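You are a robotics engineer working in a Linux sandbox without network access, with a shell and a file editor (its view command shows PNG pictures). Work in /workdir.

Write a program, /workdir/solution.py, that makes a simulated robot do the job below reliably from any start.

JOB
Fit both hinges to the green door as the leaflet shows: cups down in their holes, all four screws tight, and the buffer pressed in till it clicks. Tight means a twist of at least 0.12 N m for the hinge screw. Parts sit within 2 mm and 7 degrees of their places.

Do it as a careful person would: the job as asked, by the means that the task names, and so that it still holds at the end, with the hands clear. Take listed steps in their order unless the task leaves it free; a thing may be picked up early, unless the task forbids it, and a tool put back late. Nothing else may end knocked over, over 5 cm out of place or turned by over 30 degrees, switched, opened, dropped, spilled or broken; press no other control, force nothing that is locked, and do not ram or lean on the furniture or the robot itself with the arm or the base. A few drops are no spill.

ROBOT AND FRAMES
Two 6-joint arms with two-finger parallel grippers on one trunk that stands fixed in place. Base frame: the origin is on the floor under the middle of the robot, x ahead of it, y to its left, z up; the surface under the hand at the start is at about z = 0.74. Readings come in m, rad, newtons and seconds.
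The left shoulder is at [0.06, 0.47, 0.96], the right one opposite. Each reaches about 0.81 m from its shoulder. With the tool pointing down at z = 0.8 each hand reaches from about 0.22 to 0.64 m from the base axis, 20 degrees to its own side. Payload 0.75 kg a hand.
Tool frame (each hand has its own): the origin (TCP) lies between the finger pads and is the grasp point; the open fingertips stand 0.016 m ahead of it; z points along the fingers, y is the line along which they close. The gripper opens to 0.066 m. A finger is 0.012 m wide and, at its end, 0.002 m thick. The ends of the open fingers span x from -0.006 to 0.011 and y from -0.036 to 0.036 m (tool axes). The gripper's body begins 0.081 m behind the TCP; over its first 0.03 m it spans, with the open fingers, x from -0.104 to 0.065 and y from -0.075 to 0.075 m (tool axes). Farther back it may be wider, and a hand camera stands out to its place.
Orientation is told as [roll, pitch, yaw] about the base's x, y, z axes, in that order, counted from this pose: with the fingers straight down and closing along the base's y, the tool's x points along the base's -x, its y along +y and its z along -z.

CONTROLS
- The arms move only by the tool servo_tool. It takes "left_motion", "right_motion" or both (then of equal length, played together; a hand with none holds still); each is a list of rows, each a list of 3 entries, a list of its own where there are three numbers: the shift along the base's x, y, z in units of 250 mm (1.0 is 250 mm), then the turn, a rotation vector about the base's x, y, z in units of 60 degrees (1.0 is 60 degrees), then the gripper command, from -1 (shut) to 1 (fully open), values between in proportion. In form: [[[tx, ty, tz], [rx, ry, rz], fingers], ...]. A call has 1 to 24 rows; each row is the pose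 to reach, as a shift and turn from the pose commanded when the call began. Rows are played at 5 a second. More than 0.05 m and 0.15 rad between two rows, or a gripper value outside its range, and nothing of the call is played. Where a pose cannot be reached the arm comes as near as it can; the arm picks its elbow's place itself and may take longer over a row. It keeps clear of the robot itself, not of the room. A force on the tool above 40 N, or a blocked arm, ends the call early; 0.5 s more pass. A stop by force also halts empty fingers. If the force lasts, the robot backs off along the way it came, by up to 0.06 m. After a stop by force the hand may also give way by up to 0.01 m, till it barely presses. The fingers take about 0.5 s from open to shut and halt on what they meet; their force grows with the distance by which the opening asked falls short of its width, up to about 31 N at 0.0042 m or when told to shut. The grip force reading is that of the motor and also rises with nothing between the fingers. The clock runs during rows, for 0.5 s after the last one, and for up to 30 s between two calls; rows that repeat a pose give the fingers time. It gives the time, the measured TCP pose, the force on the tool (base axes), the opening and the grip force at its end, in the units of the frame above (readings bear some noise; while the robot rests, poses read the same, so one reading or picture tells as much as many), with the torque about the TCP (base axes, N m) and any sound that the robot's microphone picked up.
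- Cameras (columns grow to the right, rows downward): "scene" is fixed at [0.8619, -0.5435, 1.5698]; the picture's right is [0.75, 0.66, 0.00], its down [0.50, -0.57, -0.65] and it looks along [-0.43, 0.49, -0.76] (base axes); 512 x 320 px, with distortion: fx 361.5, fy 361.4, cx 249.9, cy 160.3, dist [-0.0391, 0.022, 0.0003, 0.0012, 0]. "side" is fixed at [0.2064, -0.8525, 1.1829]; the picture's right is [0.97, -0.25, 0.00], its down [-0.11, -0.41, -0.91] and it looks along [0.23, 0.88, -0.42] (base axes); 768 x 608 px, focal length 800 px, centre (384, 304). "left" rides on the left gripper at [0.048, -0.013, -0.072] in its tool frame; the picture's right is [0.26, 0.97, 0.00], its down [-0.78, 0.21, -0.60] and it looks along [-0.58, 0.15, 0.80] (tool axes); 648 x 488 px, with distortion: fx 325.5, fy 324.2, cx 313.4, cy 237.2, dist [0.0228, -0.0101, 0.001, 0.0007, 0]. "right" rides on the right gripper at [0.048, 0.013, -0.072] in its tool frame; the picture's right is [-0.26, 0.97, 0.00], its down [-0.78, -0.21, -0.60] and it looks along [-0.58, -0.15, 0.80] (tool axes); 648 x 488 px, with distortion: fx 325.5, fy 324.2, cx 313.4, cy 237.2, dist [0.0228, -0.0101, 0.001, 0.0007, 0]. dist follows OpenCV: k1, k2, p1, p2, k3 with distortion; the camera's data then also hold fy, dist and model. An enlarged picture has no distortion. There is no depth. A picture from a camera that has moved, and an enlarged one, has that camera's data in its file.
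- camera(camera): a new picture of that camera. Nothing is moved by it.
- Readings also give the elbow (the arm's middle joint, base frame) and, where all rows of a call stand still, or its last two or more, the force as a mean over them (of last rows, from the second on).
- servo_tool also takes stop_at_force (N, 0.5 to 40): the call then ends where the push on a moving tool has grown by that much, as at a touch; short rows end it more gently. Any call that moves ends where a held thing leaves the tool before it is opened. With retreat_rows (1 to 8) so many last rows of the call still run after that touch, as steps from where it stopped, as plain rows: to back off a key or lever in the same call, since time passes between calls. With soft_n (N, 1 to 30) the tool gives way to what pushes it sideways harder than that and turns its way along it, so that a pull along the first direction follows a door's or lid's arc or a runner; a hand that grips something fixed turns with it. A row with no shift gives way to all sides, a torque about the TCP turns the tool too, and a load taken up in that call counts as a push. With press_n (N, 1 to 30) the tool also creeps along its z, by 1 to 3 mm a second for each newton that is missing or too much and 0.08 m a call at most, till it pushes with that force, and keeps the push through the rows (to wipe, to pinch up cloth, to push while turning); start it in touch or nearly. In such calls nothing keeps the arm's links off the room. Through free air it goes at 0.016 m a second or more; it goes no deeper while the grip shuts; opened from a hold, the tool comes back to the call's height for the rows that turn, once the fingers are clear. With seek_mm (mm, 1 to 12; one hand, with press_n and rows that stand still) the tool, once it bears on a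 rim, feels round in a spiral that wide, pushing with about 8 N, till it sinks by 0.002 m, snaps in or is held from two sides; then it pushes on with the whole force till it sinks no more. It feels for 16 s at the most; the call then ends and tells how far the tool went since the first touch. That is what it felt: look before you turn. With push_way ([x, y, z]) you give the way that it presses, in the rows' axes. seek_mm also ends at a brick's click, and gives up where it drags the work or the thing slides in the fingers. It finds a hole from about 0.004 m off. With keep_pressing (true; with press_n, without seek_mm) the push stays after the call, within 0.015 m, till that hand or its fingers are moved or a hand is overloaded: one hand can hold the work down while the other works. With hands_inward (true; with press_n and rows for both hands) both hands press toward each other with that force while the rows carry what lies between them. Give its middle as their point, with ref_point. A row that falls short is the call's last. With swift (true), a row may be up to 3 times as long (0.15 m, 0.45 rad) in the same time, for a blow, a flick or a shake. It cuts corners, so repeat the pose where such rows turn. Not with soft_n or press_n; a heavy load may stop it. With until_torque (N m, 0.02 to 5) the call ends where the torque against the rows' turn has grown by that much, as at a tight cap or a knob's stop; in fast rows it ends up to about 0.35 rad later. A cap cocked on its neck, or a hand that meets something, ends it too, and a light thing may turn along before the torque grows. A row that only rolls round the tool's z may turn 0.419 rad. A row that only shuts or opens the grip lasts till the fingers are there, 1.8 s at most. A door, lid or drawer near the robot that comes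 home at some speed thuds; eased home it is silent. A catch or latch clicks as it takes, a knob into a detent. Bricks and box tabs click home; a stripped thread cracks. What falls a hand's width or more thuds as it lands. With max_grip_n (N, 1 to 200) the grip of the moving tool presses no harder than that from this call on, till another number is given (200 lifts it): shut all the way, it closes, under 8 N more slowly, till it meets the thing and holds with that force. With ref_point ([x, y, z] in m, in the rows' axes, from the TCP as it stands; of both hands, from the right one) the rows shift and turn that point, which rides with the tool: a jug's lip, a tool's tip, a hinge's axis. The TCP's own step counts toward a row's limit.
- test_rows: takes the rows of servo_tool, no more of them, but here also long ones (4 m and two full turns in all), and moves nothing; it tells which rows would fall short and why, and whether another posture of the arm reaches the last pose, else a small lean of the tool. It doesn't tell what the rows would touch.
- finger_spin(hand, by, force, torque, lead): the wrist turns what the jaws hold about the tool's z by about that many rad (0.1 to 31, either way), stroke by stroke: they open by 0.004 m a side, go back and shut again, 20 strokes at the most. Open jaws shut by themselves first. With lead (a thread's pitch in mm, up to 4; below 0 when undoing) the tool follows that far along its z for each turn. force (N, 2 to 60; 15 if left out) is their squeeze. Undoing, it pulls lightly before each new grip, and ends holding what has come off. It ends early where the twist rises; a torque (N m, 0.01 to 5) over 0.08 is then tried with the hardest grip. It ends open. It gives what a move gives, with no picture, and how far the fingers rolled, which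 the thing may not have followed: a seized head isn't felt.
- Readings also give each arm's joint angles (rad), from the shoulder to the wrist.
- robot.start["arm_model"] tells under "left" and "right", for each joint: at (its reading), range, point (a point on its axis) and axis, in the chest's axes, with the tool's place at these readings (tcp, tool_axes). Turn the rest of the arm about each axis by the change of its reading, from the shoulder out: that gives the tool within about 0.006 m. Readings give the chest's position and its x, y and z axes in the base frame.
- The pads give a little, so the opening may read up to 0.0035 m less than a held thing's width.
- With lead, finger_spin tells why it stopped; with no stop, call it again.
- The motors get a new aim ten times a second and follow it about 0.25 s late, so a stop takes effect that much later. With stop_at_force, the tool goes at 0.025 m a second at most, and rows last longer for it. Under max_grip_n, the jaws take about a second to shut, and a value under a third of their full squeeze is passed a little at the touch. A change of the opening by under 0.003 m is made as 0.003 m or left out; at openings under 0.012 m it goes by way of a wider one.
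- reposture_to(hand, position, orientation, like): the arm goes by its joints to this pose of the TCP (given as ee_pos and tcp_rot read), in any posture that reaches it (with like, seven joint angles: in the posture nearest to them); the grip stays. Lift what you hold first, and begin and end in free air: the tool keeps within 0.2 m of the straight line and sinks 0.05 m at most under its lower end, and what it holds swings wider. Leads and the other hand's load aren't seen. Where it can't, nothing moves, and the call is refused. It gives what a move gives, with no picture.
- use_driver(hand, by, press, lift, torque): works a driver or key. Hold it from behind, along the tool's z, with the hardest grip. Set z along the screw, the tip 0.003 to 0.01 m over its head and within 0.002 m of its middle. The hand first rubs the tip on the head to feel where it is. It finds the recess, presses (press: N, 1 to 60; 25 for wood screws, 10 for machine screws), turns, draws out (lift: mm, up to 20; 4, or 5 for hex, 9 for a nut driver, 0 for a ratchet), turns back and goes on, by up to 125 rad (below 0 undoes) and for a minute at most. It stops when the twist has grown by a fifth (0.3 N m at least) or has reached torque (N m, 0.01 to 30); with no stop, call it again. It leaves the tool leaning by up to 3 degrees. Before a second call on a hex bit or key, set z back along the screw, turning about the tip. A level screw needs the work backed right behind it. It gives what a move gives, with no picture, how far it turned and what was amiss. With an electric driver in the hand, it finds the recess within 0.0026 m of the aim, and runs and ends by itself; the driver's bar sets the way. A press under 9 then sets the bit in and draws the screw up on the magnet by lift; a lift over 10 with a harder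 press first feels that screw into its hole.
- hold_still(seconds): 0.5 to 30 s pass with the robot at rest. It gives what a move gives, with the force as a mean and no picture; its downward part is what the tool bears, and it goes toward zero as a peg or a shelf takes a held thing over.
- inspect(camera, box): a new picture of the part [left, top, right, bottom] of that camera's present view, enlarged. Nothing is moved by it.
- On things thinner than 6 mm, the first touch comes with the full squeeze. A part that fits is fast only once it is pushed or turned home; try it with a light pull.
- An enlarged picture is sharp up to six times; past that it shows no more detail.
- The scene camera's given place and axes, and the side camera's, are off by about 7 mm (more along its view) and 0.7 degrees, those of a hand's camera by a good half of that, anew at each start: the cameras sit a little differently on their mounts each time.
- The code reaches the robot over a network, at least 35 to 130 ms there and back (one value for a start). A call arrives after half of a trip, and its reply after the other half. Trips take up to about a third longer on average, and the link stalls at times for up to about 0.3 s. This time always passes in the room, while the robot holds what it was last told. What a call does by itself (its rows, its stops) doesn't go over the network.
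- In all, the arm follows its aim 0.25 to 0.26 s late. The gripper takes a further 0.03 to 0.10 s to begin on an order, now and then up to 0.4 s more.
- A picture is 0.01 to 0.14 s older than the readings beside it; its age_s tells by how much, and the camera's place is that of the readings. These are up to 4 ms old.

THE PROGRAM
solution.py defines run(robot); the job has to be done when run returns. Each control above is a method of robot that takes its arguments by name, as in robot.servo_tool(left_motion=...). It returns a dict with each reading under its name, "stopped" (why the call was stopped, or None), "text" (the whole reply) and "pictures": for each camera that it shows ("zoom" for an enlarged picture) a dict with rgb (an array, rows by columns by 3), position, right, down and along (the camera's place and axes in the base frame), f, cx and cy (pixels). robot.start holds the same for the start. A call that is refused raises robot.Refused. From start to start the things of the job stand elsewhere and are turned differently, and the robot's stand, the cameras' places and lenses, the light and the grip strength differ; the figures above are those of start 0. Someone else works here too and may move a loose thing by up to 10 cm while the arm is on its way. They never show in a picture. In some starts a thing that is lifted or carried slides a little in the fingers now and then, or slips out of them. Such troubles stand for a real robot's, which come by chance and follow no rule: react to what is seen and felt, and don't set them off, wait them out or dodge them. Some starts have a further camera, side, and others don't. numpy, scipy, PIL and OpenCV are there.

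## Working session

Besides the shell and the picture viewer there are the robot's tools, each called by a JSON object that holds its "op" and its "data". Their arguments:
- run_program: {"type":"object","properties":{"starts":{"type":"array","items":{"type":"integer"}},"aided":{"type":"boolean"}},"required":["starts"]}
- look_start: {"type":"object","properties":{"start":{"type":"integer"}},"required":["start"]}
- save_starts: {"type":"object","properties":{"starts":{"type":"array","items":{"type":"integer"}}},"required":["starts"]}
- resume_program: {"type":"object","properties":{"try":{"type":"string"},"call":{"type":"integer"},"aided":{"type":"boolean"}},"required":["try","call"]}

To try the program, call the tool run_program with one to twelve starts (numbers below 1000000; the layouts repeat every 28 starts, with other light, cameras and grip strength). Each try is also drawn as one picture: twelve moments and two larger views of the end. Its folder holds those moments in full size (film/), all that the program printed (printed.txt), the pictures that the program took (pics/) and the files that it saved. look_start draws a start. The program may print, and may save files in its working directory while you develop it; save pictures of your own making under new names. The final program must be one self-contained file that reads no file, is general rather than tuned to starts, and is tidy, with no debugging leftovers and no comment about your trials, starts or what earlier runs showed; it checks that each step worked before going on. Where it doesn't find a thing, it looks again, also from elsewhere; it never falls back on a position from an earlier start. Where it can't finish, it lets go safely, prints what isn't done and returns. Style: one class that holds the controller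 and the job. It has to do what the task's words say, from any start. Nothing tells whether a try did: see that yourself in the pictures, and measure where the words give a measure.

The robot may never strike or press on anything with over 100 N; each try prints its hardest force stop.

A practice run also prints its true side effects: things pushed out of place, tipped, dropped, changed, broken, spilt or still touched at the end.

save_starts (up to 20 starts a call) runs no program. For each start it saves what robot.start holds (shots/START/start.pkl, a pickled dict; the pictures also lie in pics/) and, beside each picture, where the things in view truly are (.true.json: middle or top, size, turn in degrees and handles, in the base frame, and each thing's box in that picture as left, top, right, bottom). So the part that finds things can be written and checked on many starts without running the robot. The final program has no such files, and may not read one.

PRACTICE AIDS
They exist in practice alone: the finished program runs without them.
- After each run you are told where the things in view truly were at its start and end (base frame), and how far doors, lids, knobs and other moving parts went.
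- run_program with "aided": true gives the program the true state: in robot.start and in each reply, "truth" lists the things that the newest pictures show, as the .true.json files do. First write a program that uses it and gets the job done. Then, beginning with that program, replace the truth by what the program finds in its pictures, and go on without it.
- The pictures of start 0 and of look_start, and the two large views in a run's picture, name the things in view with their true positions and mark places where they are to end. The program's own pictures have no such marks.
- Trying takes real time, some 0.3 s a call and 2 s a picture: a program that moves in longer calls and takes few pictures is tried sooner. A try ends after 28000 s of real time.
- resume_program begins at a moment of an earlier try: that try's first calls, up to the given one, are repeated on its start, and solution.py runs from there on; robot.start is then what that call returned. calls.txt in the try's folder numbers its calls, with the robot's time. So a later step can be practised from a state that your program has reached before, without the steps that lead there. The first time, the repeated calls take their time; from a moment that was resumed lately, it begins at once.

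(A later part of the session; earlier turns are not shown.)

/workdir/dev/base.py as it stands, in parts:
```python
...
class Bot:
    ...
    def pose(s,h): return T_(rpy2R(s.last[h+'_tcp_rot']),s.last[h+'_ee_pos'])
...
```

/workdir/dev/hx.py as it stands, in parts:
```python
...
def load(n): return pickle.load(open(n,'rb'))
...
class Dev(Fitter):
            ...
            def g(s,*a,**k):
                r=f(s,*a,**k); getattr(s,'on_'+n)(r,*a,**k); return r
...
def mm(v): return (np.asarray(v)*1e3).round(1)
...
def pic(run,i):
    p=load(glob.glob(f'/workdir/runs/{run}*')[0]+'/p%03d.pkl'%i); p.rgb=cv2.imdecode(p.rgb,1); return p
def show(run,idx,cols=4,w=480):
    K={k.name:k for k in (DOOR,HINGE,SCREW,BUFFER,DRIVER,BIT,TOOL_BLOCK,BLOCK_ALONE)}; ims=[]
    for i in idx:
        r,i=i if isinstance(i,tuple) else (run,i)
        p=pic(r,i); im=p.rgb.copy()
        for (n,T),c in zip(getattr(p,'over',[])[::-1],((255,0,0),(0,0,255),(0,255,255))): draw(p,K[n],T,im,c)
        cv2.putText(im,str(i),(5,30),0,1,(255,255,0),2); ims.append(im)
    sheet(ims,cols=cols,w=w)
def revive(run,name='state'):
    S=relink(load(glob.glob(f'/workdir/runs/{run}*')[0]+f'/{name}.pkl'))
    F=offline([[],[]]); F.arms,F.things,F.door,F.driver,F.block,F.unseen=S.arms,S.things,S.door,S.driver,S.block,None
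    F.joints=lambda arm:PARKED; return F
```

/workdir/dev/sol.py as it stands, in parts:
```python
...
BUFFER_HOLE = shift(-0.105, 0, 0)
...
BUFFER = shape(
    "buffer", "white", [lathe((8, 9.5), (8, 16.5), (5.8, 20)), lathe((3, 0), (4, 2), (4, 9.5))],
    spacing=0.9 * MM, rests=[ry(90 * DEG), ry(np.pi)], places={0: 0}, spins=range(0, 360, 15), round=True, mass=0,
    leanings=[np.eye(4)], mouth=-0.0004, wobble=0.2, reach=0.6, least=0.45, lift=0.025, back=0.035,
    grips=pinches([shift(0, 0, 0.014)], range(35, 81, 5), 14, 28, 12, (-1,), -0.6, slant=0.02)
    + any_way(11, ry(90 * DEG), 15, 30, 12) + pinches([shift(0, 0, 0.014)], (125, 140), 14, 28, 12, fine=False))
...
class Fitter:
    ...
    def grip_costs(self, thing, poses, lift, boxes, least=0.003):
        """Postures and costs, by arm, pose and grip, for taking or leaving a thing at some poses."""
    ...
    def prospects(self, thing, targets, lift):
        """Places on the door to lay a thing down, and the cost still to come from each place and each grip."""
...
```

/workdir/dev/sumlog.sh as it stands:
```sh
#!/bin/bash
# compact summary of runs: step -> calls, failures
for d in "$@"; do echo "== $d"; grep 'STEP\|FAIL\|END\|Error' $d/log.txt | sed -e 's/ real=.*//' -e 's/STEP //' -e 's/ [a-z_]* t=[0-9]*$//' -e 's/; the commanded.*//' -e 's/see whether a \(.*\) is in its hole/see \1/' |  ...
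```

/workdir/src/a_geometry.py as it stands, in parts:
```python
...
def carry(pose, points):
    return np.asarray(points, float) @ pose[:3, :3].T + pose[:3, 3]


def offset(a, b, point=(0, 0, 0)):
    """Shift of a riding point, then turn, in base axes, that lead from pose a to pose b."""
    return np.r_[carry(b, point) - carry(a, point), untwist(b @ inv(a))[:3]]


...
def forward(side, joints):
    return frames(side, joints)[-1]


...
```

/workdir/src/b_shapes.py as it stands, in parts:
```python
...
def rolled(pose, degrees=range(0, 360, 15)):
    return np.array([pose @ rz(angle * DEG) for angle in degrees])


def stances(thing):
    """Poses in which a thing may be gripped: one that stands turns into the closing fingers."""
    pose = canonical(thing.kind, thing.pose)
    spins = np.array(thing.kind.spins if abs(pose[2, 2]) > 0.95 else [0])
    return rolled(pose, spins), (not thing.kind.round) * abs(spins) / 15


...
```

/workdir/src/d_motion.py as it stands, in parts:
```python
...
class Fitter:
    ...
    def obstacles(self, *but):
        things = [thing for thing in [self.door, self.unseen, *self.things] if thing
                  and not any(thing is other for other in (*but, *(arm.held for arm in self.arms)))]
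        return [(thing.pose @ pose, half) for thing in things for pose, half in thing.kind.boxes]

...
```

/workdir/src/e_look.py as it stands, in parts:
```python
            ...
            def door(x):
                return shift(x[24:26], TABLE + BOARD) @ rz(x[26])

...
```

```bash
cd /workdir; dev/sumlog.sh runs/045*; grep -n -B14 -A3 'blocked' runs/045_start12/log.txt | grep -v ' dab' | cut -c1-220 | head -60
```

```text
== runs/045_start12
 0 find the parts and the tools| 72 fit hinge 1|125 fit hinge 2|155 set screw 3|214 see screw|219 set screw 3|247 set screw 4|307 set screw 1|334 set screw 2|389 see screw|394 set screw 2|396 FAIL no grip brings the screw to its place|397 set screw 2|487 tighten screw 1|516 tighten screw 2|533 tighten screw 3|575 FAIL the left arm was stopped: stopped in row 7 (left hand): the arm was blocked|576 tighten screw 3|585 FAIL the screw is not seen under the bit|586 find the door|591 see screw|605 tighten screw 3|631 FAIL the left arm was stopped: stopped in row 7 (left hand): the arm was blocked|632 tighten screw 3|670 tighten screw 3|670 tighten screw 3|END ['tighten screw 3', 'tighten screw 4', 'set the buffer', 'press the buffer in'] 673 calls real 1460 1382.5|
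== runs/045_start2
 0 find the parts and the tools| 71 draw the door within reach| 71 FAIL no grip brings the screw to its place| 72 draw the door within reach| 75 FAIL no grip brings the screw to its place| 76 draw the door within reach| 78 FAIL no grip brings the screw to its place| 79 draw the door within reach| 79 draw the door within reach|END ['draw the door within reach', 'fit hinge 1', 'fit hinge 2', 'set screw 3', 'set screw 4', 'set screw 1', 'set screw 2', 'tighten screw 1', 'tight|
== runs/045_start31
 0 find the parts and the tools| 77 fit hinge 1|129 fit hinge 2|178 set screw 3|233 set screw 4|274 FAIL the door is not where it was|275 find the door|279 set screw 4|293 set screw 1|342 set screw 2|395 tighten screw 1|425 tighten screw 2|444 tighten screw 3|486 FAIL the left arm was stopped: stopped in row 6 (left hand): the arm was blocked|487 tighten screw 3|494 FAIL the screw is not seen under the bit|495 find the door|500 see screw|513 tighten screw 3|540 tighten screw 4|559 put the driver back|595 set the buffer|724 FAIL the buffer does not come into a grip that serves|725 set the buffer|852 FAIL the buffer does not come into a grip that serves|853 set the buffer|990 FAIL the buffer does not come into a grip that serves|991 set the buffer|991 set the buffer|END ['set the buffer', 'press the buffer in'] 993 calls real 1911 1908.1|
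== runs/045_start4
 0 find the parts and the tools| 77 fit hinge 1|131 FAIL the hinge does not sit right|132 fit hinge 1|162 fit hinge 2|196 set screw 3|254 FAIL the hole is not where it was|255 find the door|259 set screw 3|275 find the door|283 set screw 4|339 set screw 1|400 set screw 2|427 tighten screw 1|458 tighten screw 2|478 tighten screw 3|486 FAIL the screw is not seen under the bit|487 find the door|491 see screw|506 set screw 3|537 tighten screw 3|568 FAIL the right arm was stopped: stopped in row 7 (right hand): the arm was blocked|569 tighten screw 3|579 FAIL the screw is not seen under the bit|580 find the door|592 find the door|592 find the door|END ['find the door', 'see screw', 'tighten screw 3', 'tighten screw 4', 'set the buffer', 'press the buffer in'] 594 calls real 1326 1275.4|
408-560 hold True 0.91 w 41.7 [ 0.2 -0.1  0.3] [ 0.2 -0.2  1. ] pic 139
411-564 aim True bit 0.71 screw 0.82 [-5.8  2.8 18.7] pic 140
413-566 aim True bit 0.90 screw 0.72 [1.5 0.1 8.9] pic 141
415-568    bear 14 sank 1.4 [-0.9  0.6 -2.2] F [1.8, 0.2, 1.8]
416-569    bear 18 sank 1.3 [-0.7  0.6 -3.5] F [-0.4, -0.4, 4.0]
417-570    bear 22 sank 2.2 [-0.7  0.6 -5.7] F [0.3, -1.3, 7.7]
418-571    bear 26 sank 3.5 [-0.6  0.7 -9.2] F [1.0, -1.0, 8.4]
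419-572    bear 30 sank 4.7 [ -0.3   0.8 -13.9] F [-0.8, -1.2, 11.3]
420-573    bear 30 sank 0.2 [ -0.    1.  -14.1] F [-0.7, -0.7, 14.6] heard: click
421-574    bear 0 sank -0.3 [  0.1   0.8 -13.8] F [1.5, -2.1, -2.8]
422:575 FAIL the left arm was stopped: stopped in row 7 (left hand): the arm was blocked; the commanded pose is now the measured one
423-576 STEP tighten screw 3 drive t=1183 real=1260
424-578 take_aim False
425-579 hold True 0.97 w 41.7 [ 0.1  2.6 -0.6] [-0.3 -0.2  1.1] pic 142
--
447-613    shut w 41.7
448-615 hold True 0.86 w 41.7 [-0.3  0.3  0.1] [-1.3 -0.2  0.5] pic 150
449-618 hold True 0.83 w 41.7 [-0.2  0.5  0.1] [-1.5 -0.2  0.8] pic 151
452-622 aim True bit 0.88 screw 0.57 [-0.2 -0.4 18.1] pic 152
455-625 aim True bit 0.82 screw 0.76 [-0.6  0.1  8.9] pic 153
457-627    bear 14 sank 1.5 [ 0.3  0.5 -3.8] F [2.0, -1.2, 2.9]
458-628    bear 18 sank 1.4 [ 0.1  0.6 -5.2] F [-0.2, -0.3, 6.2]
459-629    bear 22 sank 0.1 [ 0.4  0.6 -5.4] F [0.3, -0.7, 9.6] heard: click
460-630    bear 0 sank -0.2 [ 0.3  0.5 -5.2] F [0.1, 0.5, -3.3]
461:631 FAIL the left arm was stopped: stopped in row 7 (left hand): the arm was blocked; the commanded pose is now the measured one
462-632 STEP tighten screw 3 stow_driver t=1292 real=1379
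463-635 take_aim False
464-636 hold True 0.89 w 41.7 [-0.1  3.3 -0.9] [-1.9 -0.2  0.6] pic 154
```

```bash
cd /workdir; cat tmp/q4.py; ls runs/045*/stop*; python - <<'E'
import sys; sys.path.insert(0,'/workdir/dev')
from hx import *
for f in sorted(glob.glob('runs/045*/stop*.pkl')):
    s=load(f[:-4]); print(f); print(s.text[:900]); print('q0',s.q0.round(3)); print('q1',s.q1.round(3)); print('path end',s.path[-1].round(3), len(s.path))
    print('moved',offset(forward(s.side,s.q0),forward(s.side,s.q1)).round(4))
E
```

```text
import sys; sys.path.insert(0,"/workdir/dev")
from hx import *
for f in sys.argv[1:]:
    s=load(f); print(f,len(s.path),s.side); print(s.text[:700]); print(s.q0,s.q1); print(s.path.round(2)[:10]); print(mm(clearance(s.side,np.vstack([s.q0,s.q1,s.path]),s.balls,s.boxes)))
    print(mm(forward(s.side,np.vstack([s.q0,s.q1,s.path[:10]]))[:,:3,3]).tolist())
runs/045_start12/stop575.pkl
runs/045_start12/stop631.pkl
runs/045_start12/stop632.pkl
runs/045_start31/stop486.pkl
runs/045_start4/stop568.pkl
runs/045_start4/stop569.pklTraceback (most recent call last):
  File "<stdin>", line 4, in <module>
  File "/workdir/dev/hx.py", line 12, in load
    def load(n): return pickle.load(open(n,'rb'))
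                                    ~~~~^^^^^^^^
FileNotFoundError: [Errno 2] No such file or directory: 'runs/045_start12/stop575'
```

```bash
cd /workdir; python - <<'E'
import sys; sys.path.insert(0,'/workdir/dev')
from hx import *
for f in sorted(glob.glob('runs/045*/stop*.pkl')):
    s=load(f); print(f); print(s.text[:600].replace('\n',' | ')); print('q0',s.q0.round(3)); print('q1',s.q1.round(3)); print('path end',s.path[-1].round(3), len(s.path))
    print('moved',mm(offset(forward(s.side,s.q0),forward(s.side,s.q1))), 'tool z',forward(s.side,s.q0)[:3,2],'tool x',forward(s.side,s.q0)[:3,0])
E
```

```text
runs/045_start12/stop575.pkl
t: 1181.0 | left_ee_pos: [0.5894, 0.1272, 0.9117] | left_tcp_rot: [-0.174, 1.064, -3.061] | left_wrist_force: [0.2, 0.0, -2.2] | left_ft_torque: [0.03, 0.21, 0.14] | left_width: 0.0417 | left_grip_force: 32.2 | left_joint angles: [0.826, 0.801, 0.0, 1.18, -1.229, 0.988, -1.482] | left_elbow: [0.2341, 0.281, 1.126] | right_ee_pos: [0.2318, -0.4455, 1.0607] | right_tcp_rot: [0.052, -0.391, 0.096] | right_wrist_force: [1.0, 0.2, -0.1] | right_ft_torque: [0.04, 0.01, -0.05] | right_width: 0.0657 | right_grip_force: 0.1 | right_joint angles: [0.07, -0.901, 0.0, 2.297, 0.063, 1.356, -0.038] | right_elbow: [-0.137, -0.4839, 1.193] | 
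q0 [ 0.81  0.81  1.23 -1.35  0.96 -1.29]
q1 [ 0.81  0.8   1.18 -1.2   1.   -1.49]
path end [ 0.81  0.68  1.14 -1.21  1.02 -1.53] 6
moved [ -5.    4.1   1.2  50.  107.   11.5] tool z [ 0.88  0.23 -0.42] tool x [0.4  0.11 0.91]
runs/045_start12/stop631.pkl
t: 1289.8 | left_ee_pos: [0.5734, 0.1374, 0.91] | left_tcp_rot: [-0.316, 1.226, 3.072] | left_wrist_force: [-1.6, 0.5, 0.8] | left_ft_torque: [0.38, 0.45, 0.07] | left_width: 0.0417 | left_grip_force: 33.1 | left_joint angles: [0.857, 0.77, 0.0, 1.365, -1.51, 1.025, -1.211] | left_elbow: [0.225, 0.28, 1.134] | right_ee_pos: [0.231, -0.4444, 1.0605] | right_tcp_rot: [0.05, -0.389, 0.098] | right_wrist_force: [0.2, 1.3, 0.9] | right_ft_torque: [0.05, -0.03, 0.01] | right_width: 0.0657 | right_grip_force: 0.1 | right_joint angles: [0.086, -0.901, 0.0, 2.297, 0.056, 1.36, -0.024] | right_elbow: [-0.137, -0.487, 1.1929] | left join
q0 [ 0.83  0.79  1.39 -1.6   1.04 -1.02]
q1 [ 0.84  0.77  1.36 -1.48  1.03 -1.21]
path end [ 0.83  0.63  1.34 -1.48  1.04 -1.26] 6
moved [ -4.5   0.9   0.7  72.1 100.4   3.4] tool z [ 0.93  0.26 -0.27] tool x [0.26 0.07 0.96]
runs/045_start12/stop632.pkl
t: 1291.8 | left_ee_pos: [0.5724, 0.1379, 0.9104] | left_tcp_rot: [-0.363, 1.161, 3.04] | left_wrist_force: [-2.0, 1.2, -0.9] | left_ft_torque: [0.17, 0.38, 0.09] | left_width: 0.0417 | left_grip_force: 33.2 | left_joint angles: [0.855, 0.766, 0.0, 1.328, -1.417, 1.03, -1.326] | left_elbow: [0.2252, 0.2812, 1.135] | right_ee_pos: [0.231, -0.4444, 1.0605] | right_tcp_rot: [0.05, -0.389, 0.098] | right_wrist_force: [0.7, -0.2, -0.2] | right_ft_torque: [0.0, -0.02, -0.02] | right_width: 0.0657 | right_grip_force: 0.2 | right_joint angles: [0.086, -0.901, 0.0, 2.297, 0.056, 1.36, -0.024] | right_elbow: [-0.137, -0.487, 1.1929] | l
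q0 [ 0.84  0.77  1.36 -1.48  1.03 -1.21]
q1 [ 0.84  0.76  1.33 -1.39  1.04 -1.33]
path end [ 0.84  0.62  1.3  -1.36  1.07 -1.45] 6
moved [-1.3  0.   0.2 20.5 65.8 10.1] tool z [ 0.9   0.28 -0.34] tool x [0.35 0.   0.94]
runs/045_start31/stop486.pkl
t: 1023.3 | left_ee_pos: [0.531, 0.1872, 0.9026] | left_tcp_rot: [-0.532, 1.435, -2.899] | left_wrist_force: [-1.4, 1.1, -0.1] | left_ft_torque: [0.15, 0.26, 0.21] | left_width: 0.0416 | left_grip_force: 33.1 | left_joint angles: [0.908, 0.96, 0.0, 1.162, -1.412, 1.606, -1.08] | left_elbow: [0.232, 0.2488, 1.0828] | right_ee_pos: [0.2503, -0.4532, 1.067] | right_tcp_rot: [0.016, -0.485, 0.044] | right_wrist_force: [0.4, -0.7, 1.0] | right_ft_torque: [0.06, 0.03, 0.03] | right_width: 0.0657 | right_grip_force: 0.0 | right_joint angles: [0.098, -0.899, 0.0, 2.3, -0.009, 1.255, 0.051] | right_elbow: [-0.1369, -0.489, 1.194] | lef
q0 [ 0.91  0.97  1.16 -1.44  1.62 -1.01]
q1 [ 0.91  0.96  1.16 -1.42  1.63 -1.11]
path end [ 0.91  0.81  1.15 -1.45  1.65 -1.18] 6
moved [-2.3  1.4  0.5 64.1 72.7  2.1] tool z [ 0.71  0.7  -0.09] tool x [0.07 0.05 1.  ]
runs/045_start4/stop568.pkl
t: 1225.0 | left_ee_pos: [0.2459, 0.4449, 1.068] | left_tcp_rot: [-0.065, -0.476, -0.047] | left_wrist_force: [0.8, 0.4, 0.0] | left_ft_torque: [0.0, 0.0, 0.03] | left_width: 0.0659 | left_grip_force: 0.0 | left_joint angles: [0.082, -0.908, 0.0, 2.299, 0.052, 1.274, 0.014] | left_elbow: [-0.1389, 0.486, 1.1921] | right_ee_pos: [0.5904, 0.0824, 0.9044] | right_tcp_rot: [0.445, 1.365, -1.604] | right_wrist_force: [-0.9, -1.6, -2.7] | right_ft_torque: [-0.3, 0.34, 0.22] | right_width: 0.0418 | right_grip_force: 32.9 | right_joint angles: [0.712, 1.117, 0.0, 0.784, -1.241, -0.387, -2.086] | right_elbow: [0.2839, -0.2769, 1.0381
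q0 [ 0.71  1.14  0.8  -0.93 -0.45 -2.28]
q1 [ 0.71  1.11  0.79 -1.22 -0.38 -1.99]
path end [ 0.71  0.99  0.79 -1.27 -0.37 -1.92] 6
moved [  1.9  -2.1   0.9 -70.2  65.9  -4.4] tool z [ 0.48  0.87 -0.09] tool x [0.05 0.07 1.  ]
runs/045_start4/stop569.pkl
t: 1227.2 | left_ee_pos: [0.2459, 0.4449, 1.068] | left_tcp_rot: [-0.065, -0.476, -0.047] | left_wrist_force: [-0.2, -0.1, -0.4] | left_ft_torque: [0.01, 0.01, 0.0] | left_width: 0.0659 | left_grip_force: 0.0 | left_joint angles: [0.082, -0.908, 0.0, 2.299, 0.052, 1.274, 0.014] | left_elbow: [-0.1389, 0.486, 1.1921] | right_ee_pos: [0.5939, 0.0848, 0.9186] | right_tcp_rot: [0.202, 1.307, -1.841] | right_wrist_force: [1.4, 1.5, -2.1] | right_ft_torque: [-0.03, 0.02, 0.0] | right_width: 0.0416 | right_grip_force: 32.8 | right_joint angles: [0.712, 1.112, 0.0, 0.695, -1.676, -0.368, -1.614] | right_elbow: [0.284, -0.2769, 1.04]
q0 [ 0.71  1.11  0.79 -1.22 -0.38 -1.99]
q1 [ 0.71  1.11  0.7  -1.65 -0.36 -1.51]
path end [ 0.71  0.98  0.74 -1.69 -0.35 -1.48] 6
moved [  3.    2.9  15.2 -42.2  62.3   2.6] tool z [ 0.48  0.86 -0.18] tool x [0.12 0.14 0.98]
```

```bash
cd /workdir; for r in 045_start12 045_start31 045_start4 044_start29 044_start37 044_start31 044_start4; do echo == $r; grep 'STEP tighten\|heard\|bear 0\|blocked\|grip driver\|STEP put' runs/$r/log.txt | cut -c1-170; done | head -150; sed -n '570,580p' runs/045_start12/calls.txt | cut -c1-250
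```

```text
== 045_start12
487 STEP tighten screw 1 drive t=1021 real=1057
487 grip driver right fine z [ 1.    0.   -0.09] x [0.1 0.  1. ] q [ 0.6  1.   1.2 -1.9  1.  -0.9]
514    bear 30 sank 2.2 [ -0.6  -0.1 -14.2] F [0.8, 1.0, 13.8] heard: click
515    bear 0 sank 0.4 [ -0.8   0.5 -14.7] F [-0.4, -0.8, -2.7]
516 STEP tighten screw 2 drive t=1073 real=1116
531    bear 30 sank 0.1 [ -3.1  -0.2 -15.3] F [-2.6, -2.8, 18.2] heard: click
532    bear 0 sank 0.4 [ -2.5   0.7 -15.7] F [1.6, 1.2, -2.2]
533 STEP tighten screw 3 drive t=1101 real=1161
546 grip driver left fine z [ 0.91  0.   -0.42] x [0.4 0.  0.9] q [ 1.   0.8  1.1 -0.2  0.8  0.3]
573    bear 30 sank 0.2 [ -0.    1.  -14.1] F [-0.7, -0.7, 14.6] heard: click
574    bear 0 sank -0.3 [  0.1   0.8 -13.8] F [1.5, -2.1, -2.8]
575 FAIL the left arm was stopped: stopped in row 7 (left hand): the arm was blocked; the commanded pose is now the measured one
576 STEP tighten screw 3 drive t=1183 real=1260
605 STEP tighten screw 3 drive t=1242 real=1322
605 grip driver left fine z [ 0.97  0.   -0.26] x [0.3 0.  1. ] q [ 0.7  0.7  1.3  0.   0.9 -0.1]
629    bear 22 sank 0.1 [ 0.4  0.6 -5.4] F [0.3, -0.7, 9.6] heard: click
630    bear 0 sank -0.2 [ 0.3  0.5 -5.2] F [0.1, 0.5, -3.3]
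631 FAIL the left arm was stopped: stopped in row 7 (left hand): the arm was blocked; the commanded pose is now the measured one
632 STEP tighten screw 3 stow_driver t=1292 real=1379
646 grip driver right fine z [ 1.    0.   -0.09] x [0.1 0.  1. ] q [ 0.9  0.8  1.1 -0.1  1.3  1.7]
670 STEP tighten screw 3 park t=1368 real=1452
670 STEP tighten screw 3 park t=1368 real=1452
== 045_start31
395 STEP tighten screw 1 drive t=866 real=843
395 grip driver right fine z [ 1.    0.   -0.09] x [0.1 0.  1. ] q [ 0.8  0.7  1.7  1.2 -1.2  2.5]
423    bear 30 sank 0.5 [ -3.6   0.4 -14.7] F [-3.0, -2.4, 16.9] heard: click
424    bear 0 sank -0.8 [ -3.1   0.4 -13.9] F [-1.2, -1.2, -2.8]
425 STEP tighten screw 2 drive t=920 real=907
442    bear 30 sank 0.0 [ -1.9   0.5 -14.3] F [-1.8, -1.7, 17.3] heard: click
443    bear 0 sank -0.7 [ -1.3   0.5 -13.6] F [-1.1, -0.9, -1.8]
444 STEP tighten screw 3 drive t=947 real=953
456 grip driver left fine z [ 1.    0.   -0.09] x [0.1 0.  1. ] q [ 1.   0.8  1.1 -0.   1.2  0.3]
484    bear 30 sank 2.2 [  0.2   0.4 -12.6] F [-0.8, 0.6, 12.2] heard: click
485    bear 0 sank -0.5 [  0.1   0.7 -12.1] F [1.7, -0.6, -2.7]
486 FAIL the left arm was stopped: stopped in row 6 (left hand): the arm was blocked; the commanded pose is now the measured one
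487 STEP tighten screw 3 drive t=1025 real=1049
513 STEP tighten screw 3 drive t=1079 real=1105
513 grip driver left fine z [ 1.    0.   -0.09] x [0.1 0.  1. ] q [ 0.6  0.2  2.2  0.   0.7 -0.1]
538    bear 22 sank 0.1 [ 0.6 -0.1 -4.7] F [1.0, -1.7, 7.2] heard: click
539    bear 0 sank -0.3 [ 0.6  0.1 -4.4] F [1.7, -0.5, -4.2]
540 STEP tighten screw 4 drive t=1127 real=1163
557    bear 30 sank 2.4 [  0.2   0.3 -14.8] F [-0.2, -0.6, 12.7] heard: click
558    bear 0 sank -0.4 [  0.    0.3 -14.4] F [-0.6, -0.3, -3.1]
559 STEP put the driver back stow_driver t=1158 real=1210
571 grip driver right fine z [ 1.    0.   -0.09] x [0.1 0.  1. ] q [ 1.1  0.8  1.1 -0.1  1.2  1.1]
== 045_start4
427 STEP tighten screw 1 drive t=947 real=943
427 grip driver right fine z [ 1.    0.   -0.09] x [0.1 0.  1. ] q [ 0.6  0.8  1.5  1.2 -1.1  2.4]
456    bear 30 sank 2.6 [ -1.4  -0.1 -14. ] F [0.3, 0.5, 14.9] heard: click
457    bear 0 sank -0.2 [ -1.9  -0.2 -13.9] F [2.5, 1.1, -3.5]
458 STEP tighten screw 2 drive t=1005 real=1013
476    bear 30 sank 0.2 [ -1.9  -0.9 -14.5] F [-3.3, -0.4, 16.2] heard: click
477    bear 0 sank -0.5 [ -2.   -0.6 -14. ] F [-0.7, -1.4, -1.9]
478 STEP tighten screw 3 drive t=1036 real=1063
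537 STEP tighten screw 3 drive t=1164 real=1199
537 grip driver right fine z [ 1.    0.   -0.09] x [0.1 0.  1. ] q [ 0.7  0.5  1.6 -0.   0.9 -0. ]
566    bear 30 sank -0.0 [  0.8   0.9 -15.5] F [-3.7, -3.3, 18.4] heard: click
567    bear 0 sank -0.2 [  0.9   1.5 -15.3] F [2.4, 3.3, -3.4]
568 FAIL the right arm was stopped: stopped in row 7 (right hand): the arm was blocked; the commanded pose is now the measured one
569 STEP tighten screw 3 drive t=1227 real=1276
== 044_start29
321 STEP tighten screw 1 drive t=665 real=620
321 grip driver right fine z [ 1.    0.   -0.09] x [0.1 0.  1. ] q [ 0.4  0.5  2.2 -2.5  1.2 -0.2]
351    bear 30 sank 1.4 [ -2.1  -1.2 -13.3] F [0.0, -0.9, 16.0] ['heard: click'] click
352    bear 0 sank -0.2 [ -2.3  -1.  -13. ] F [-2.4, -0.2, -1.0] [] click
353 STEP tighten screw 2 drive t=723 real=690
379 STEP tighten screw 2 drive t=776 real=748
379 grip driver right fine z [ 1.    0.   -0.09] x [0.1 0.  1. ] q [ 0.6  0.2  2.1  0.   0.7 -0.2]
403    bear 30 sank 1.9 [ -0.3  -1.  -13.5] F [-1.1, -1.4, 14.4] ['heard: click'] click
404    bear 0 sank -0.4 [ -0.4  -1.1 -13.1] F [2.4, 0.5, -3.9] [] click
405 STEP tighten screw 3 drive t=817 real=802
419    bear 30 sank 4.9 [ -6.9   3.3 -14.7] F [0.9, 2.3, 13.2] ['heard: click'] click
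420    bear 0 sank -0.2 [ -6.5   4.6 -14.5] F [-1.1, 0.8, -2.3] [] click
421 STEP tighten screw 4 drive t=840 real=838
436    bear 30 sank 3.2 [ -1.2  -1.2 -13.2] F [3.0, 2.7, 13.3] ['heard: click'] click
437    bear 0 sank -0.2 [ -1.   -1.2 -13. ] F [-0.7, -1.0, -3.8] [] click
438 STEP put the driver back stow_driver t=868 real=881
439 FAIL the right arm was stopped: stopped in row 8 (right hand): the arm was blocked; the commanded pose is now the measured one
440 STEP put the driver back stow_driver t=872 real=890
510    bear 27 sank 0.8 [ 0.4 -0.1 -3.6] F [0.3, 0.2, 15.9] ['heard: snap'] snap
516    bear 0 sank -0.3 [ 0.4 -0.5 -3.5] F [-1.0, -0.2, -0.6] [] snap
535    bear 0 sank -0.3 [ 0.5 -0.4 -3. ] F [0.3, 0.5, 0.6] [] snap
562    bear 0 sank -0.4 [ 0.1 -1.5 -3.4] F [-1.1, -1.8, 1.0] [] snap
== 044_start37
385 STEP tighten screw 1 drive t=758 real=785
385 grip driver right fine z [ 1.    0.   -0.09] x [0.1 0.  1. ] q [ 0.5  0.7  1.9  0.7 -1.   2.8]
411    bear 0 sank 0.0 [ -4.7   5.3 -18. ] F [-0.5, 0.6, -4.1] [] None
413 STEP tighten screw 1 drive t=807 real=844
431    bear 26 sank 1.3 [-6.3  0.9 -1.7] F [-0.6, -1.8, 13.7] ['heard: click'] click
432    bear 0 sank -0.1 [-6.5  1.2 -1.6] F [0.0, -0.4, -1.3] [] click
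433 STEP tighten screw 2 drive t=834 real=892
457 STEP tighten screw 2 drive t=881 real=942
457 grip driver right fine z [ 1.    0.   -0.09] x [0.1 0.  1. ] q [ 0.7  0.5  1.6 -0.   0.9  0.3]
481    bear 30 sank 0.1 [ -0.6  -0.1 -15. ] F [-1.4, -1.3, 15.1] ['heard: click'] click
482    bear 0 sank -0.0 [ -0.6  -0.  -14.9] F [1.4, 1.2, -3.8] [] click
483 STEP tighten screw 3 drive t=922 real=998
497    bear 30 sank 2.7 [ -0.6  -1.7 -15. ] F [-0.3, -2.0, 16.2] ['heard: click'] click
498    bear 0 sank -0.3 [ -0.7  -1.3 -14.7] F [-3.6, -4.8, -3.3] [] click
499 STEP tighten screw 4 drive t=944 real=1034
500 FAIL the right arm was stopped: stopped in row 6 (right hand): the arm was blocked; the commanded pose is now the measured one
501 STEP tighten screw 4 drive t=948 real=1041
513 grip driver left fine z [ 0.91  0.   -0.42] x [0.4 0.  0.9] q [ 1.   0.8  1.2 -0.2  0.8  0.4]
541    bear 30 sank 0.2 [  1.5   0.8 -14.4] F [-1.2, -1.0, 15.1] ['heard: click'] click
542    bear 0 sank -0.3 [  1.2   0.6 -14.1] F [2.6, -1.3, -2.9] [] click
543 STEP put the driver back stow_driver t=1018 real=1124
553 grip driver right fine z [ 1.    0.   -0.09] x [0.1 0.  1. ] q [ 0.9  0.8  1.1 -0.1  1.3  2. ]
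642    bear 42 sank 0.8 [-0.5 -1.6 -3.2] F [-1.0, -2.1, 27.4] ['heard: snap'] snap
645    bear 0 sank -0.5 [-0.4 -1.3 -2.8] F [-2.3, -2.1, 0.7] [] snap
668    bear 0 sank 0.1 [-0.1 -1.   1.5] F [-0.8, -3.1, -0.2] [] snap
696    bear 0 sank -0.2 [-0.  -0.8 -0.7] F [-1.5, -2.9, -0.2] [] snap
== 044_start31
== 044_start4
570 1172.6 s servo_tool
571 1174.0 s servo_tool
572 1175.4 s servo_tool
573 1176.9 s servo_tool
574 1179.0 s servo_tool
575 1181.0 s servo_tool
576 1183.3 s servo_tool
577 1184.5 s servo_tool
578 1185.4 s reposture_to
579 1185.5 s inspect
580 1186.7 s servo_tool
```

```bash
cd /workdir; awk '$1>=575 && $1<=606' runs/045_start12/log.txt | cut -c1-200; awk '$1>=486 && $1<=500' runs/045_start31/log.txt | cut -c1-200; python - <<'E'
import sys; sys.path.insert(0,'/workdir/dev')
from hx import *
show('045_start12',[141,142,143,154],cols=2,w=640)
for i in (141,142,143,153,154):
    p=pic('045_start12',i); print(i,[(t['name'][:8],t['centre'],t['yaw'],t['tilt']) for t in p.truth if 'door' in t['name'] or 'elect' in t['name'] or 'hinge screw'==t['name']])
E
```

```text
575 FAIL the left arm was stopped: stopped in row 7 (left hand): the arm was blocked; the commanded pose is now the measured one
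576 STEP tighten screw 3 drive t=1183 real=1260
578 take_aim False
579 hold True 0.97 w 41.7 [ 0.1  2.6 -0.6] [-0.3 -0.2  1.1] pic 142
581 hold True 0.86 w 41.7 [ 0.2  2.6 -0.8] [-0.6 -0.2  1.2] pic 143
583    dab [-2.4  1.2 -5. ] deep 0 
584    dab [ 0.3 -0.7  1.1] deep 0 
585 aim False bit 0.76 screw 0.00 [ 1.  -0.5 19.3] pic 144
585 FAIL the screw is not seen under the bit
586 STEP find the door find_door t=1194 real=1273
591 door True 0.83 [492.8  57.4] 2.15 pic 145
591 STEP see whether a screw is in its hole look_again t=1210 real=1291
595 hold True 0.92 w 41.7 [ 0.2  2.6 -0.8] [-0.9 -0.2  1.3] pic 146
597    dab [-1.5  0.5 -1.4] deep 0 
598    dab [ 1.6 -0.4 -1.3] deep 0.003 
602 refine driver True 0.79 pic 147
602 set down
605 door True 0.68 [493.1  57.3] 1.91 pic 148
605 stands True 0.98 [0.5 0. ] [ -0.3   0.1 -10.7] ([0.585, 0.147, 0.755], 0) pic 148
605 STEP tighten screw 3 drive t=1242 real=1322
605 grip driver left fine z [ 0.97  0.   -0.26] x [0.3 0.  1. ] q [ 0.7  0.7  1.3  0.   0.9 -0.1]
486 FAIL the left arm was stopped: stopped in row 6 (left hand): the arm was blocked; the commanded pose is now the measured one
487 STEP tighten screw 3 drive t=1025 real=1049
489 take_aim False
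490 hold True 0.83 w 41.6 [ 0.4  0.5 -1.3] [-0.7  0.3  0.2] pic 109
492    dab [-3.3 -0.  -4.3] deep 0 
493    dab [ 0.3 -0.2  0.1] deep 0 
494 aim False bit 0.84 screw 0.09 [ 1.2  0.4 18.5] pic 110
494 FAIL the screw is not seen under the bit
495 STEP find the door find_door t=1034 real=1059
500 door True 0.84 [427. 106.] 1.97 pic 111
500 STEP see whether a screw is in its hole look_again t=1051 real=1077Traceback (most recent call last):
  File "<stdin>", line 5, in <module>
KeyError: 'yaw'
```

View /workdir/tmp/a.png

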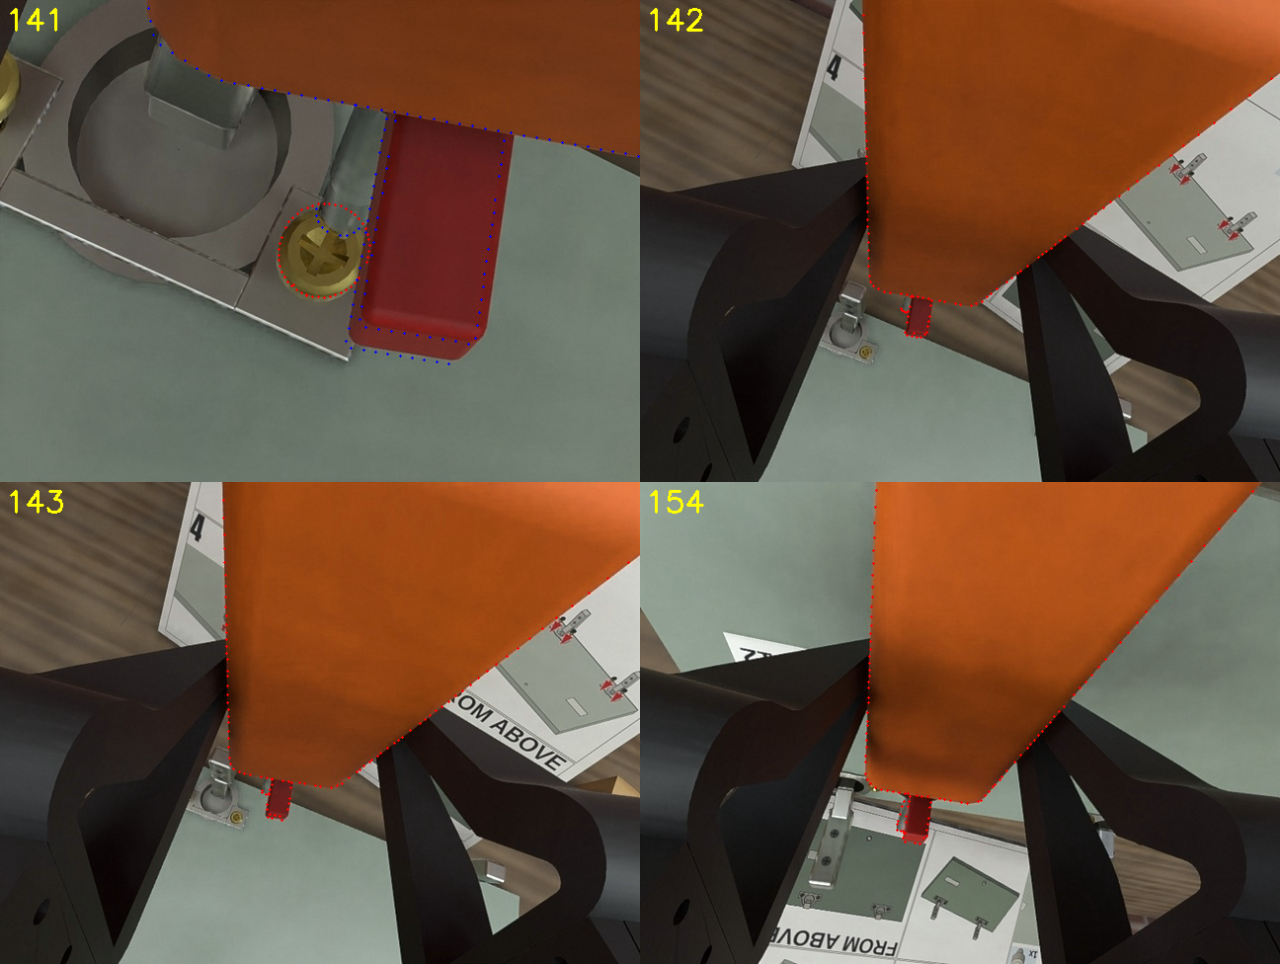

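```bash
cd /workdir; awk '$1>=595 && $1<=680' runs/045_start31/log.txt | grep -v ' dab' | cut -c1-200; python - <<'E'
import sys; sys.path.insert(0,'/workdir/dev')
from hx import *
show('045_start31',range(131,143),cols=4,w=400)
for i in range(131,143):
    p=pic('045_start31',i); print(i,[(t['centre'],t.get('yaw'),t.get('tilt')) for t in p.truth if 'buffer' in t['name']])
E
```

```text
595 refine driver True 0.64 pic 130
595 STEP set the buffer stand t=1229 real=1283
595 grip buffer right rough z [1. 0. 0.] x [ 0.  0. -1.] q [ 1.   0.4  1.9  0.   0.8 -2.7]
599 refine buffer True 0.64 pic 131
604    shut w 14.6
606 hold True 0.32 w 14.6 [ 0.6 -1.1  0.1] [-0.8  0.6 -0.1] pic 132
608 hold False 0.22 w 14.6 [ 0.6 -1.1  0.1] [-0.8  0.6 -0.1] pic 133
615 refine buffer True 0.60 pic 134
615 set down
615 grip buffer right rough z [1. 0. 0.] x [ 0.  0. -1.] q [ 1.   0.7  1.4  0.   1.1 -2.2]
617 refine buffer True 0.62 pic 135
622    shut w 14.6
624 hold False 0.24 w 14.6 [0.  0.2 0. ] [-0.   0.  -2.4] pic 136
626 hold False 0.19 w 14.6 [0.  0.2 0. ] [-0.   0.  -2.4] pic 137
633 refine buffer True 0.61 pic 138
633 set down
633 grip buffer right rough z [0.82 0.   0.57] x [ 0.6  0.  -0.8] q [ 0.7  0.9  1.1  0.5  1.5 -2.2]
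636 refine buffer True 0.48 pic 139
641    shut w 14.6
643 hold True 0.30 w 14.6 [ 1.5 -0.6  0.4] [-2.   0.8  0.3] pic 140
645 hold True 0.42 w 14.6 [ 0.2 -0.1 -0.7] [-1.7  1.2  0.2] pic 141
652 refine buffer False 0.35 pic 142
656 examine buffer [334. -50. 762.] True 0.87
656 set down
656 grip buffer right rough z [0.82 0.   0.57] x [ 0.6  0.  -0.8] q [ 0.7  0.9  1.1  0.5  1.5 -2.2]
659 refine buffer True 0.48 pic 144
664    shut w 14.6
666 hold False 0.20 w 14.6 [0.  0.1 0. ] [-1.   0.  -1.4] pic 145
668 hold False 0.24 w 14.6 [0.  0.1 0. ] [-1.   0.  -1.4] pic 146
675 refine buffer False 0.38 pic 147
679 examine buffer [334. -50. 762.] True 0.84
679 set down
679 grip buffer right rough z [0.82 0.   0.57] x [ 0.6  0.  -0.8] q [ 0.7  0.9  1.1  0.5  1.5 -2.2]
131 [([0.297, -0.141, 0.748], 28.0, 90)]
132 [([0.296, -0.146, 0.768], -36.0, 89)]
133 [([0.345, -0.053, 0.797], -144.0, 92)]
134 [([0.345, -0.054, 0.766], -88.0, 90)]
135 [([0.345, -0.054, 0.766], -88.0, 90)]
136 [([0.342, -0.06, 0.783], -84.0, 89)]
137 [([0.346, -0.05, 0.8], -110.0, 90)]
138 [([0.342, -0.053, 0.766], -110.0, 90)]
139 [([0.342, -0.053, 0.766], -110.0, 90)]
140 [([0.341, -0.054, 0.785], -108.0, 90)]
141 [([0.344, -0.056, 0.788], -119.0, 92)]
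142 [([0.344, -0.051, 0.766], -111.0, 90)]
```

View /workdir/tmp/a.png

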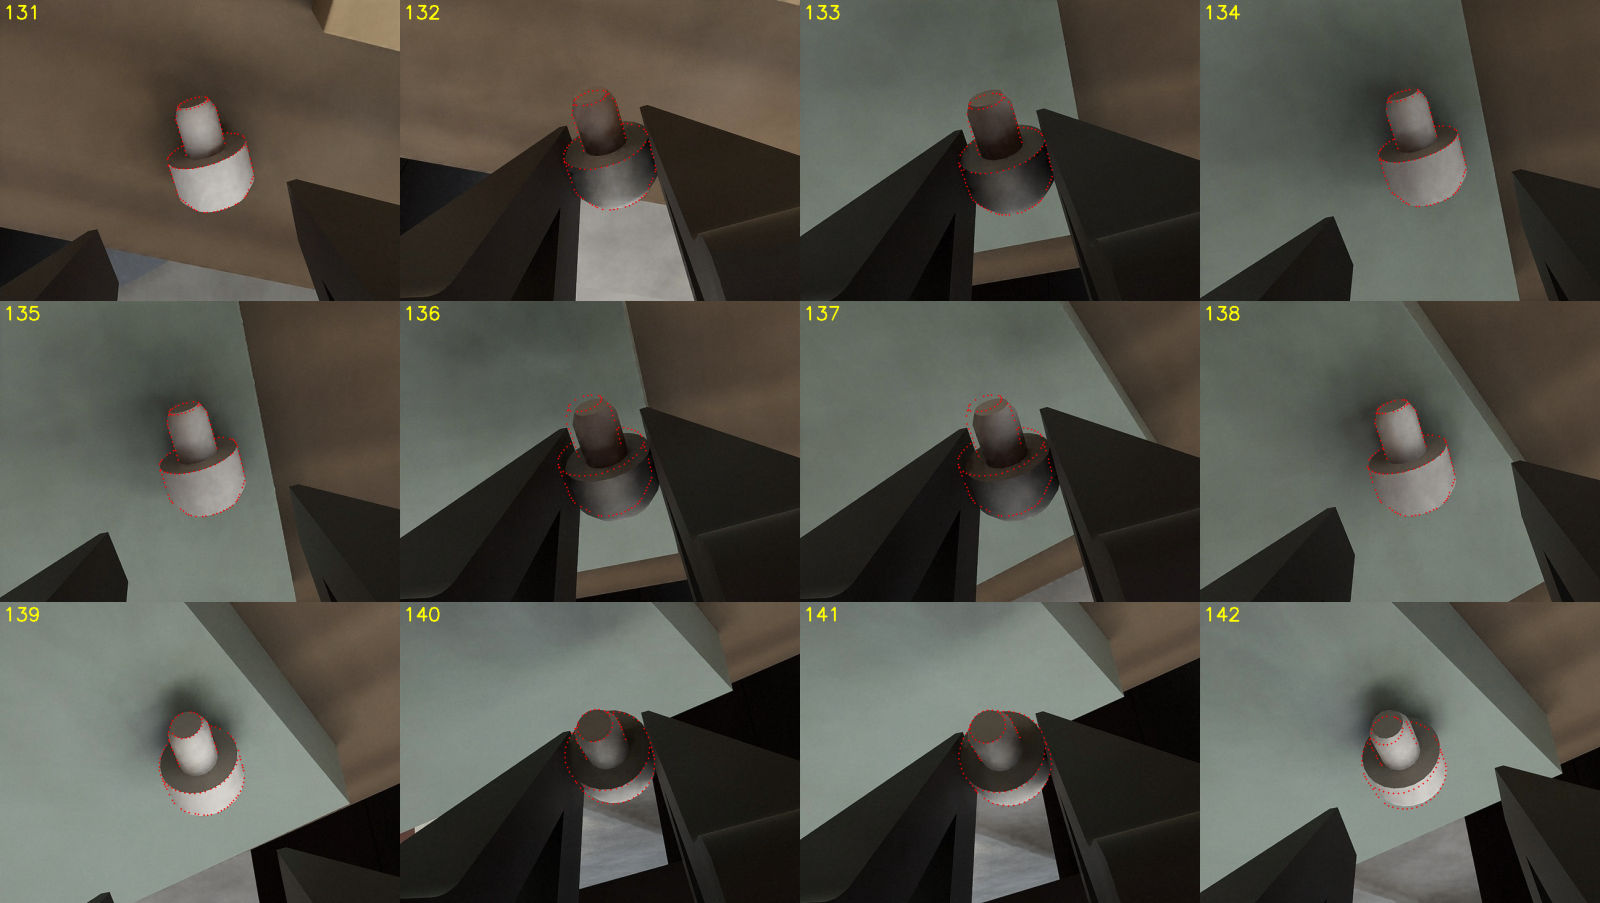

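```bash
cd /workdir; cat > tmp/q8.py <<'E'
import sys; sys.path.insert(0,'/workdir/dev')
from hx import *
F=revive('045_start31'); 
b=[t for t in F.things if t.kind is BUFFER][0]
for a in F.arms: a.held=None
print(mm(F.door.pose[:3,3]), mm(b.pose[:3,3]), b.pose[:3,2])
T=rolled(F.door.pose@BUFFER_HOLE)
boxes=F.obstacles(b)
direct=F.grip_costs(b,T,BUFFER.lift,boxes)[1].min(1)
fine=[i for i,g in enumerate(BUFFER.grips) if g.fine]
print('direct',direct[:,fine])
places,fp,fg=F.prospects(b,T,BUFFER.lift)
print('from_grip fine',fg[:,fine]); print('from_grip min rough',fg[:,fine[-1]+1:].min(1))
o=np.argsort(fp)[:12]
for i in o: print(mm(carry(inv(F.door.pose),carry(places[i],BUFFER.middle))),places[i][:3,2].round(2),fp[i])
poses,extra=stances(b)
c=F.grip_costs(b,poses,BUFFER.lift,boxes)[1]
print('here fine',c[:,0,fine]); print('here rough',c[:,0,fine[-1]+1:].min(1))
c=F.grip_costs(b,places[o[:3]],BUFFER.lift,None)[1]; print(c[:,:,fine])
E
python tmp/q8.py
```

```text
[418.3 112.5 757.2] [342.6 -55.5 766.1] [-0.94  0.35  0.  ]
direct [[0.42 0.43 0.43 0.37 0.45 1.18  inf  inf  inf  inf]
 [0.42 0.47 0.52 0.55 0.59 1.36  inf  inf  inf  inf]]
from_grip fine [[0.52 0.63 0.73 0.77 0.95 1.78 5.37 5.44 5.5  5.56]
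 [0.52 0.67 0.82 0.95 1.09 1.96 5.81 5.87 5.93 5.96]]
from_grip min rough [4.92 5.13]
[-90. 160.   8.] [ 0.73 -0.68  0.  ] 4.021225879055466
[-90. 160.   8.] [ 0.94 -0.35  0.  ] 4.029195617520047
[-90. 160.   8.] [1.   0.03 0.  ] 4.043169285445984
[-90. 160.   8.] [0.91 0.41 0.  ] 4.046639986560381
[-90. 110.   8.] [ 0.73 -0.68  0.  ] 4.053160007165451
[-90. 160.   8.] [ 0.41 -0.91  0.  ] 4.056667692840632
[-40. 160.   8.] [ 0.94 -0.35  0.  ] 4.0612615757814
[-90. 160.   8.] [0.68 0.73 0.  ] 4.065112368728633
[-40. 160.   8.] [ 0.73 -0.68  0.  ] 4.066098317352305
[-40. 160.   8.] [1.   0.03 0.  ] 4.0671282417599315
[-90. 110.   8.] [ 0.94 -0.35  0.  ] 4.067846412159056
[-40. 160.   8.] [0.91 0.41 0.  ] 4.069952656180607
here fine [[ inf  inf  inf  inf  inf  inf  inf  inf 0.86 0.85]
 [ inf  inf  inf  inf  inf  inf  inf  inf 0.75 0.56]]
here rough [0.54 0.39]
[[[0.35 0.24 0.22 0.2  0.19 0.17 0.17 0.17 0.17 0.16]
  [0.31 0.24 0.23 0.21 0.2  0.18 0.18 0.18 0.18 0.18]
  [0.27 0.26 0.24 0.23 0.21 0.21 0.21 0.2  0.2  0.2 ]]

 [[ inf  inf  inf  inf  inf  inf  inf  inf  inf  inf]
  [ inf  inf  inf  inf  inf  inf  inf  inf  inf  inf]
  [ inf  inf  inf  inf  inf  inf  inf  inf  inf  inf]]]
```

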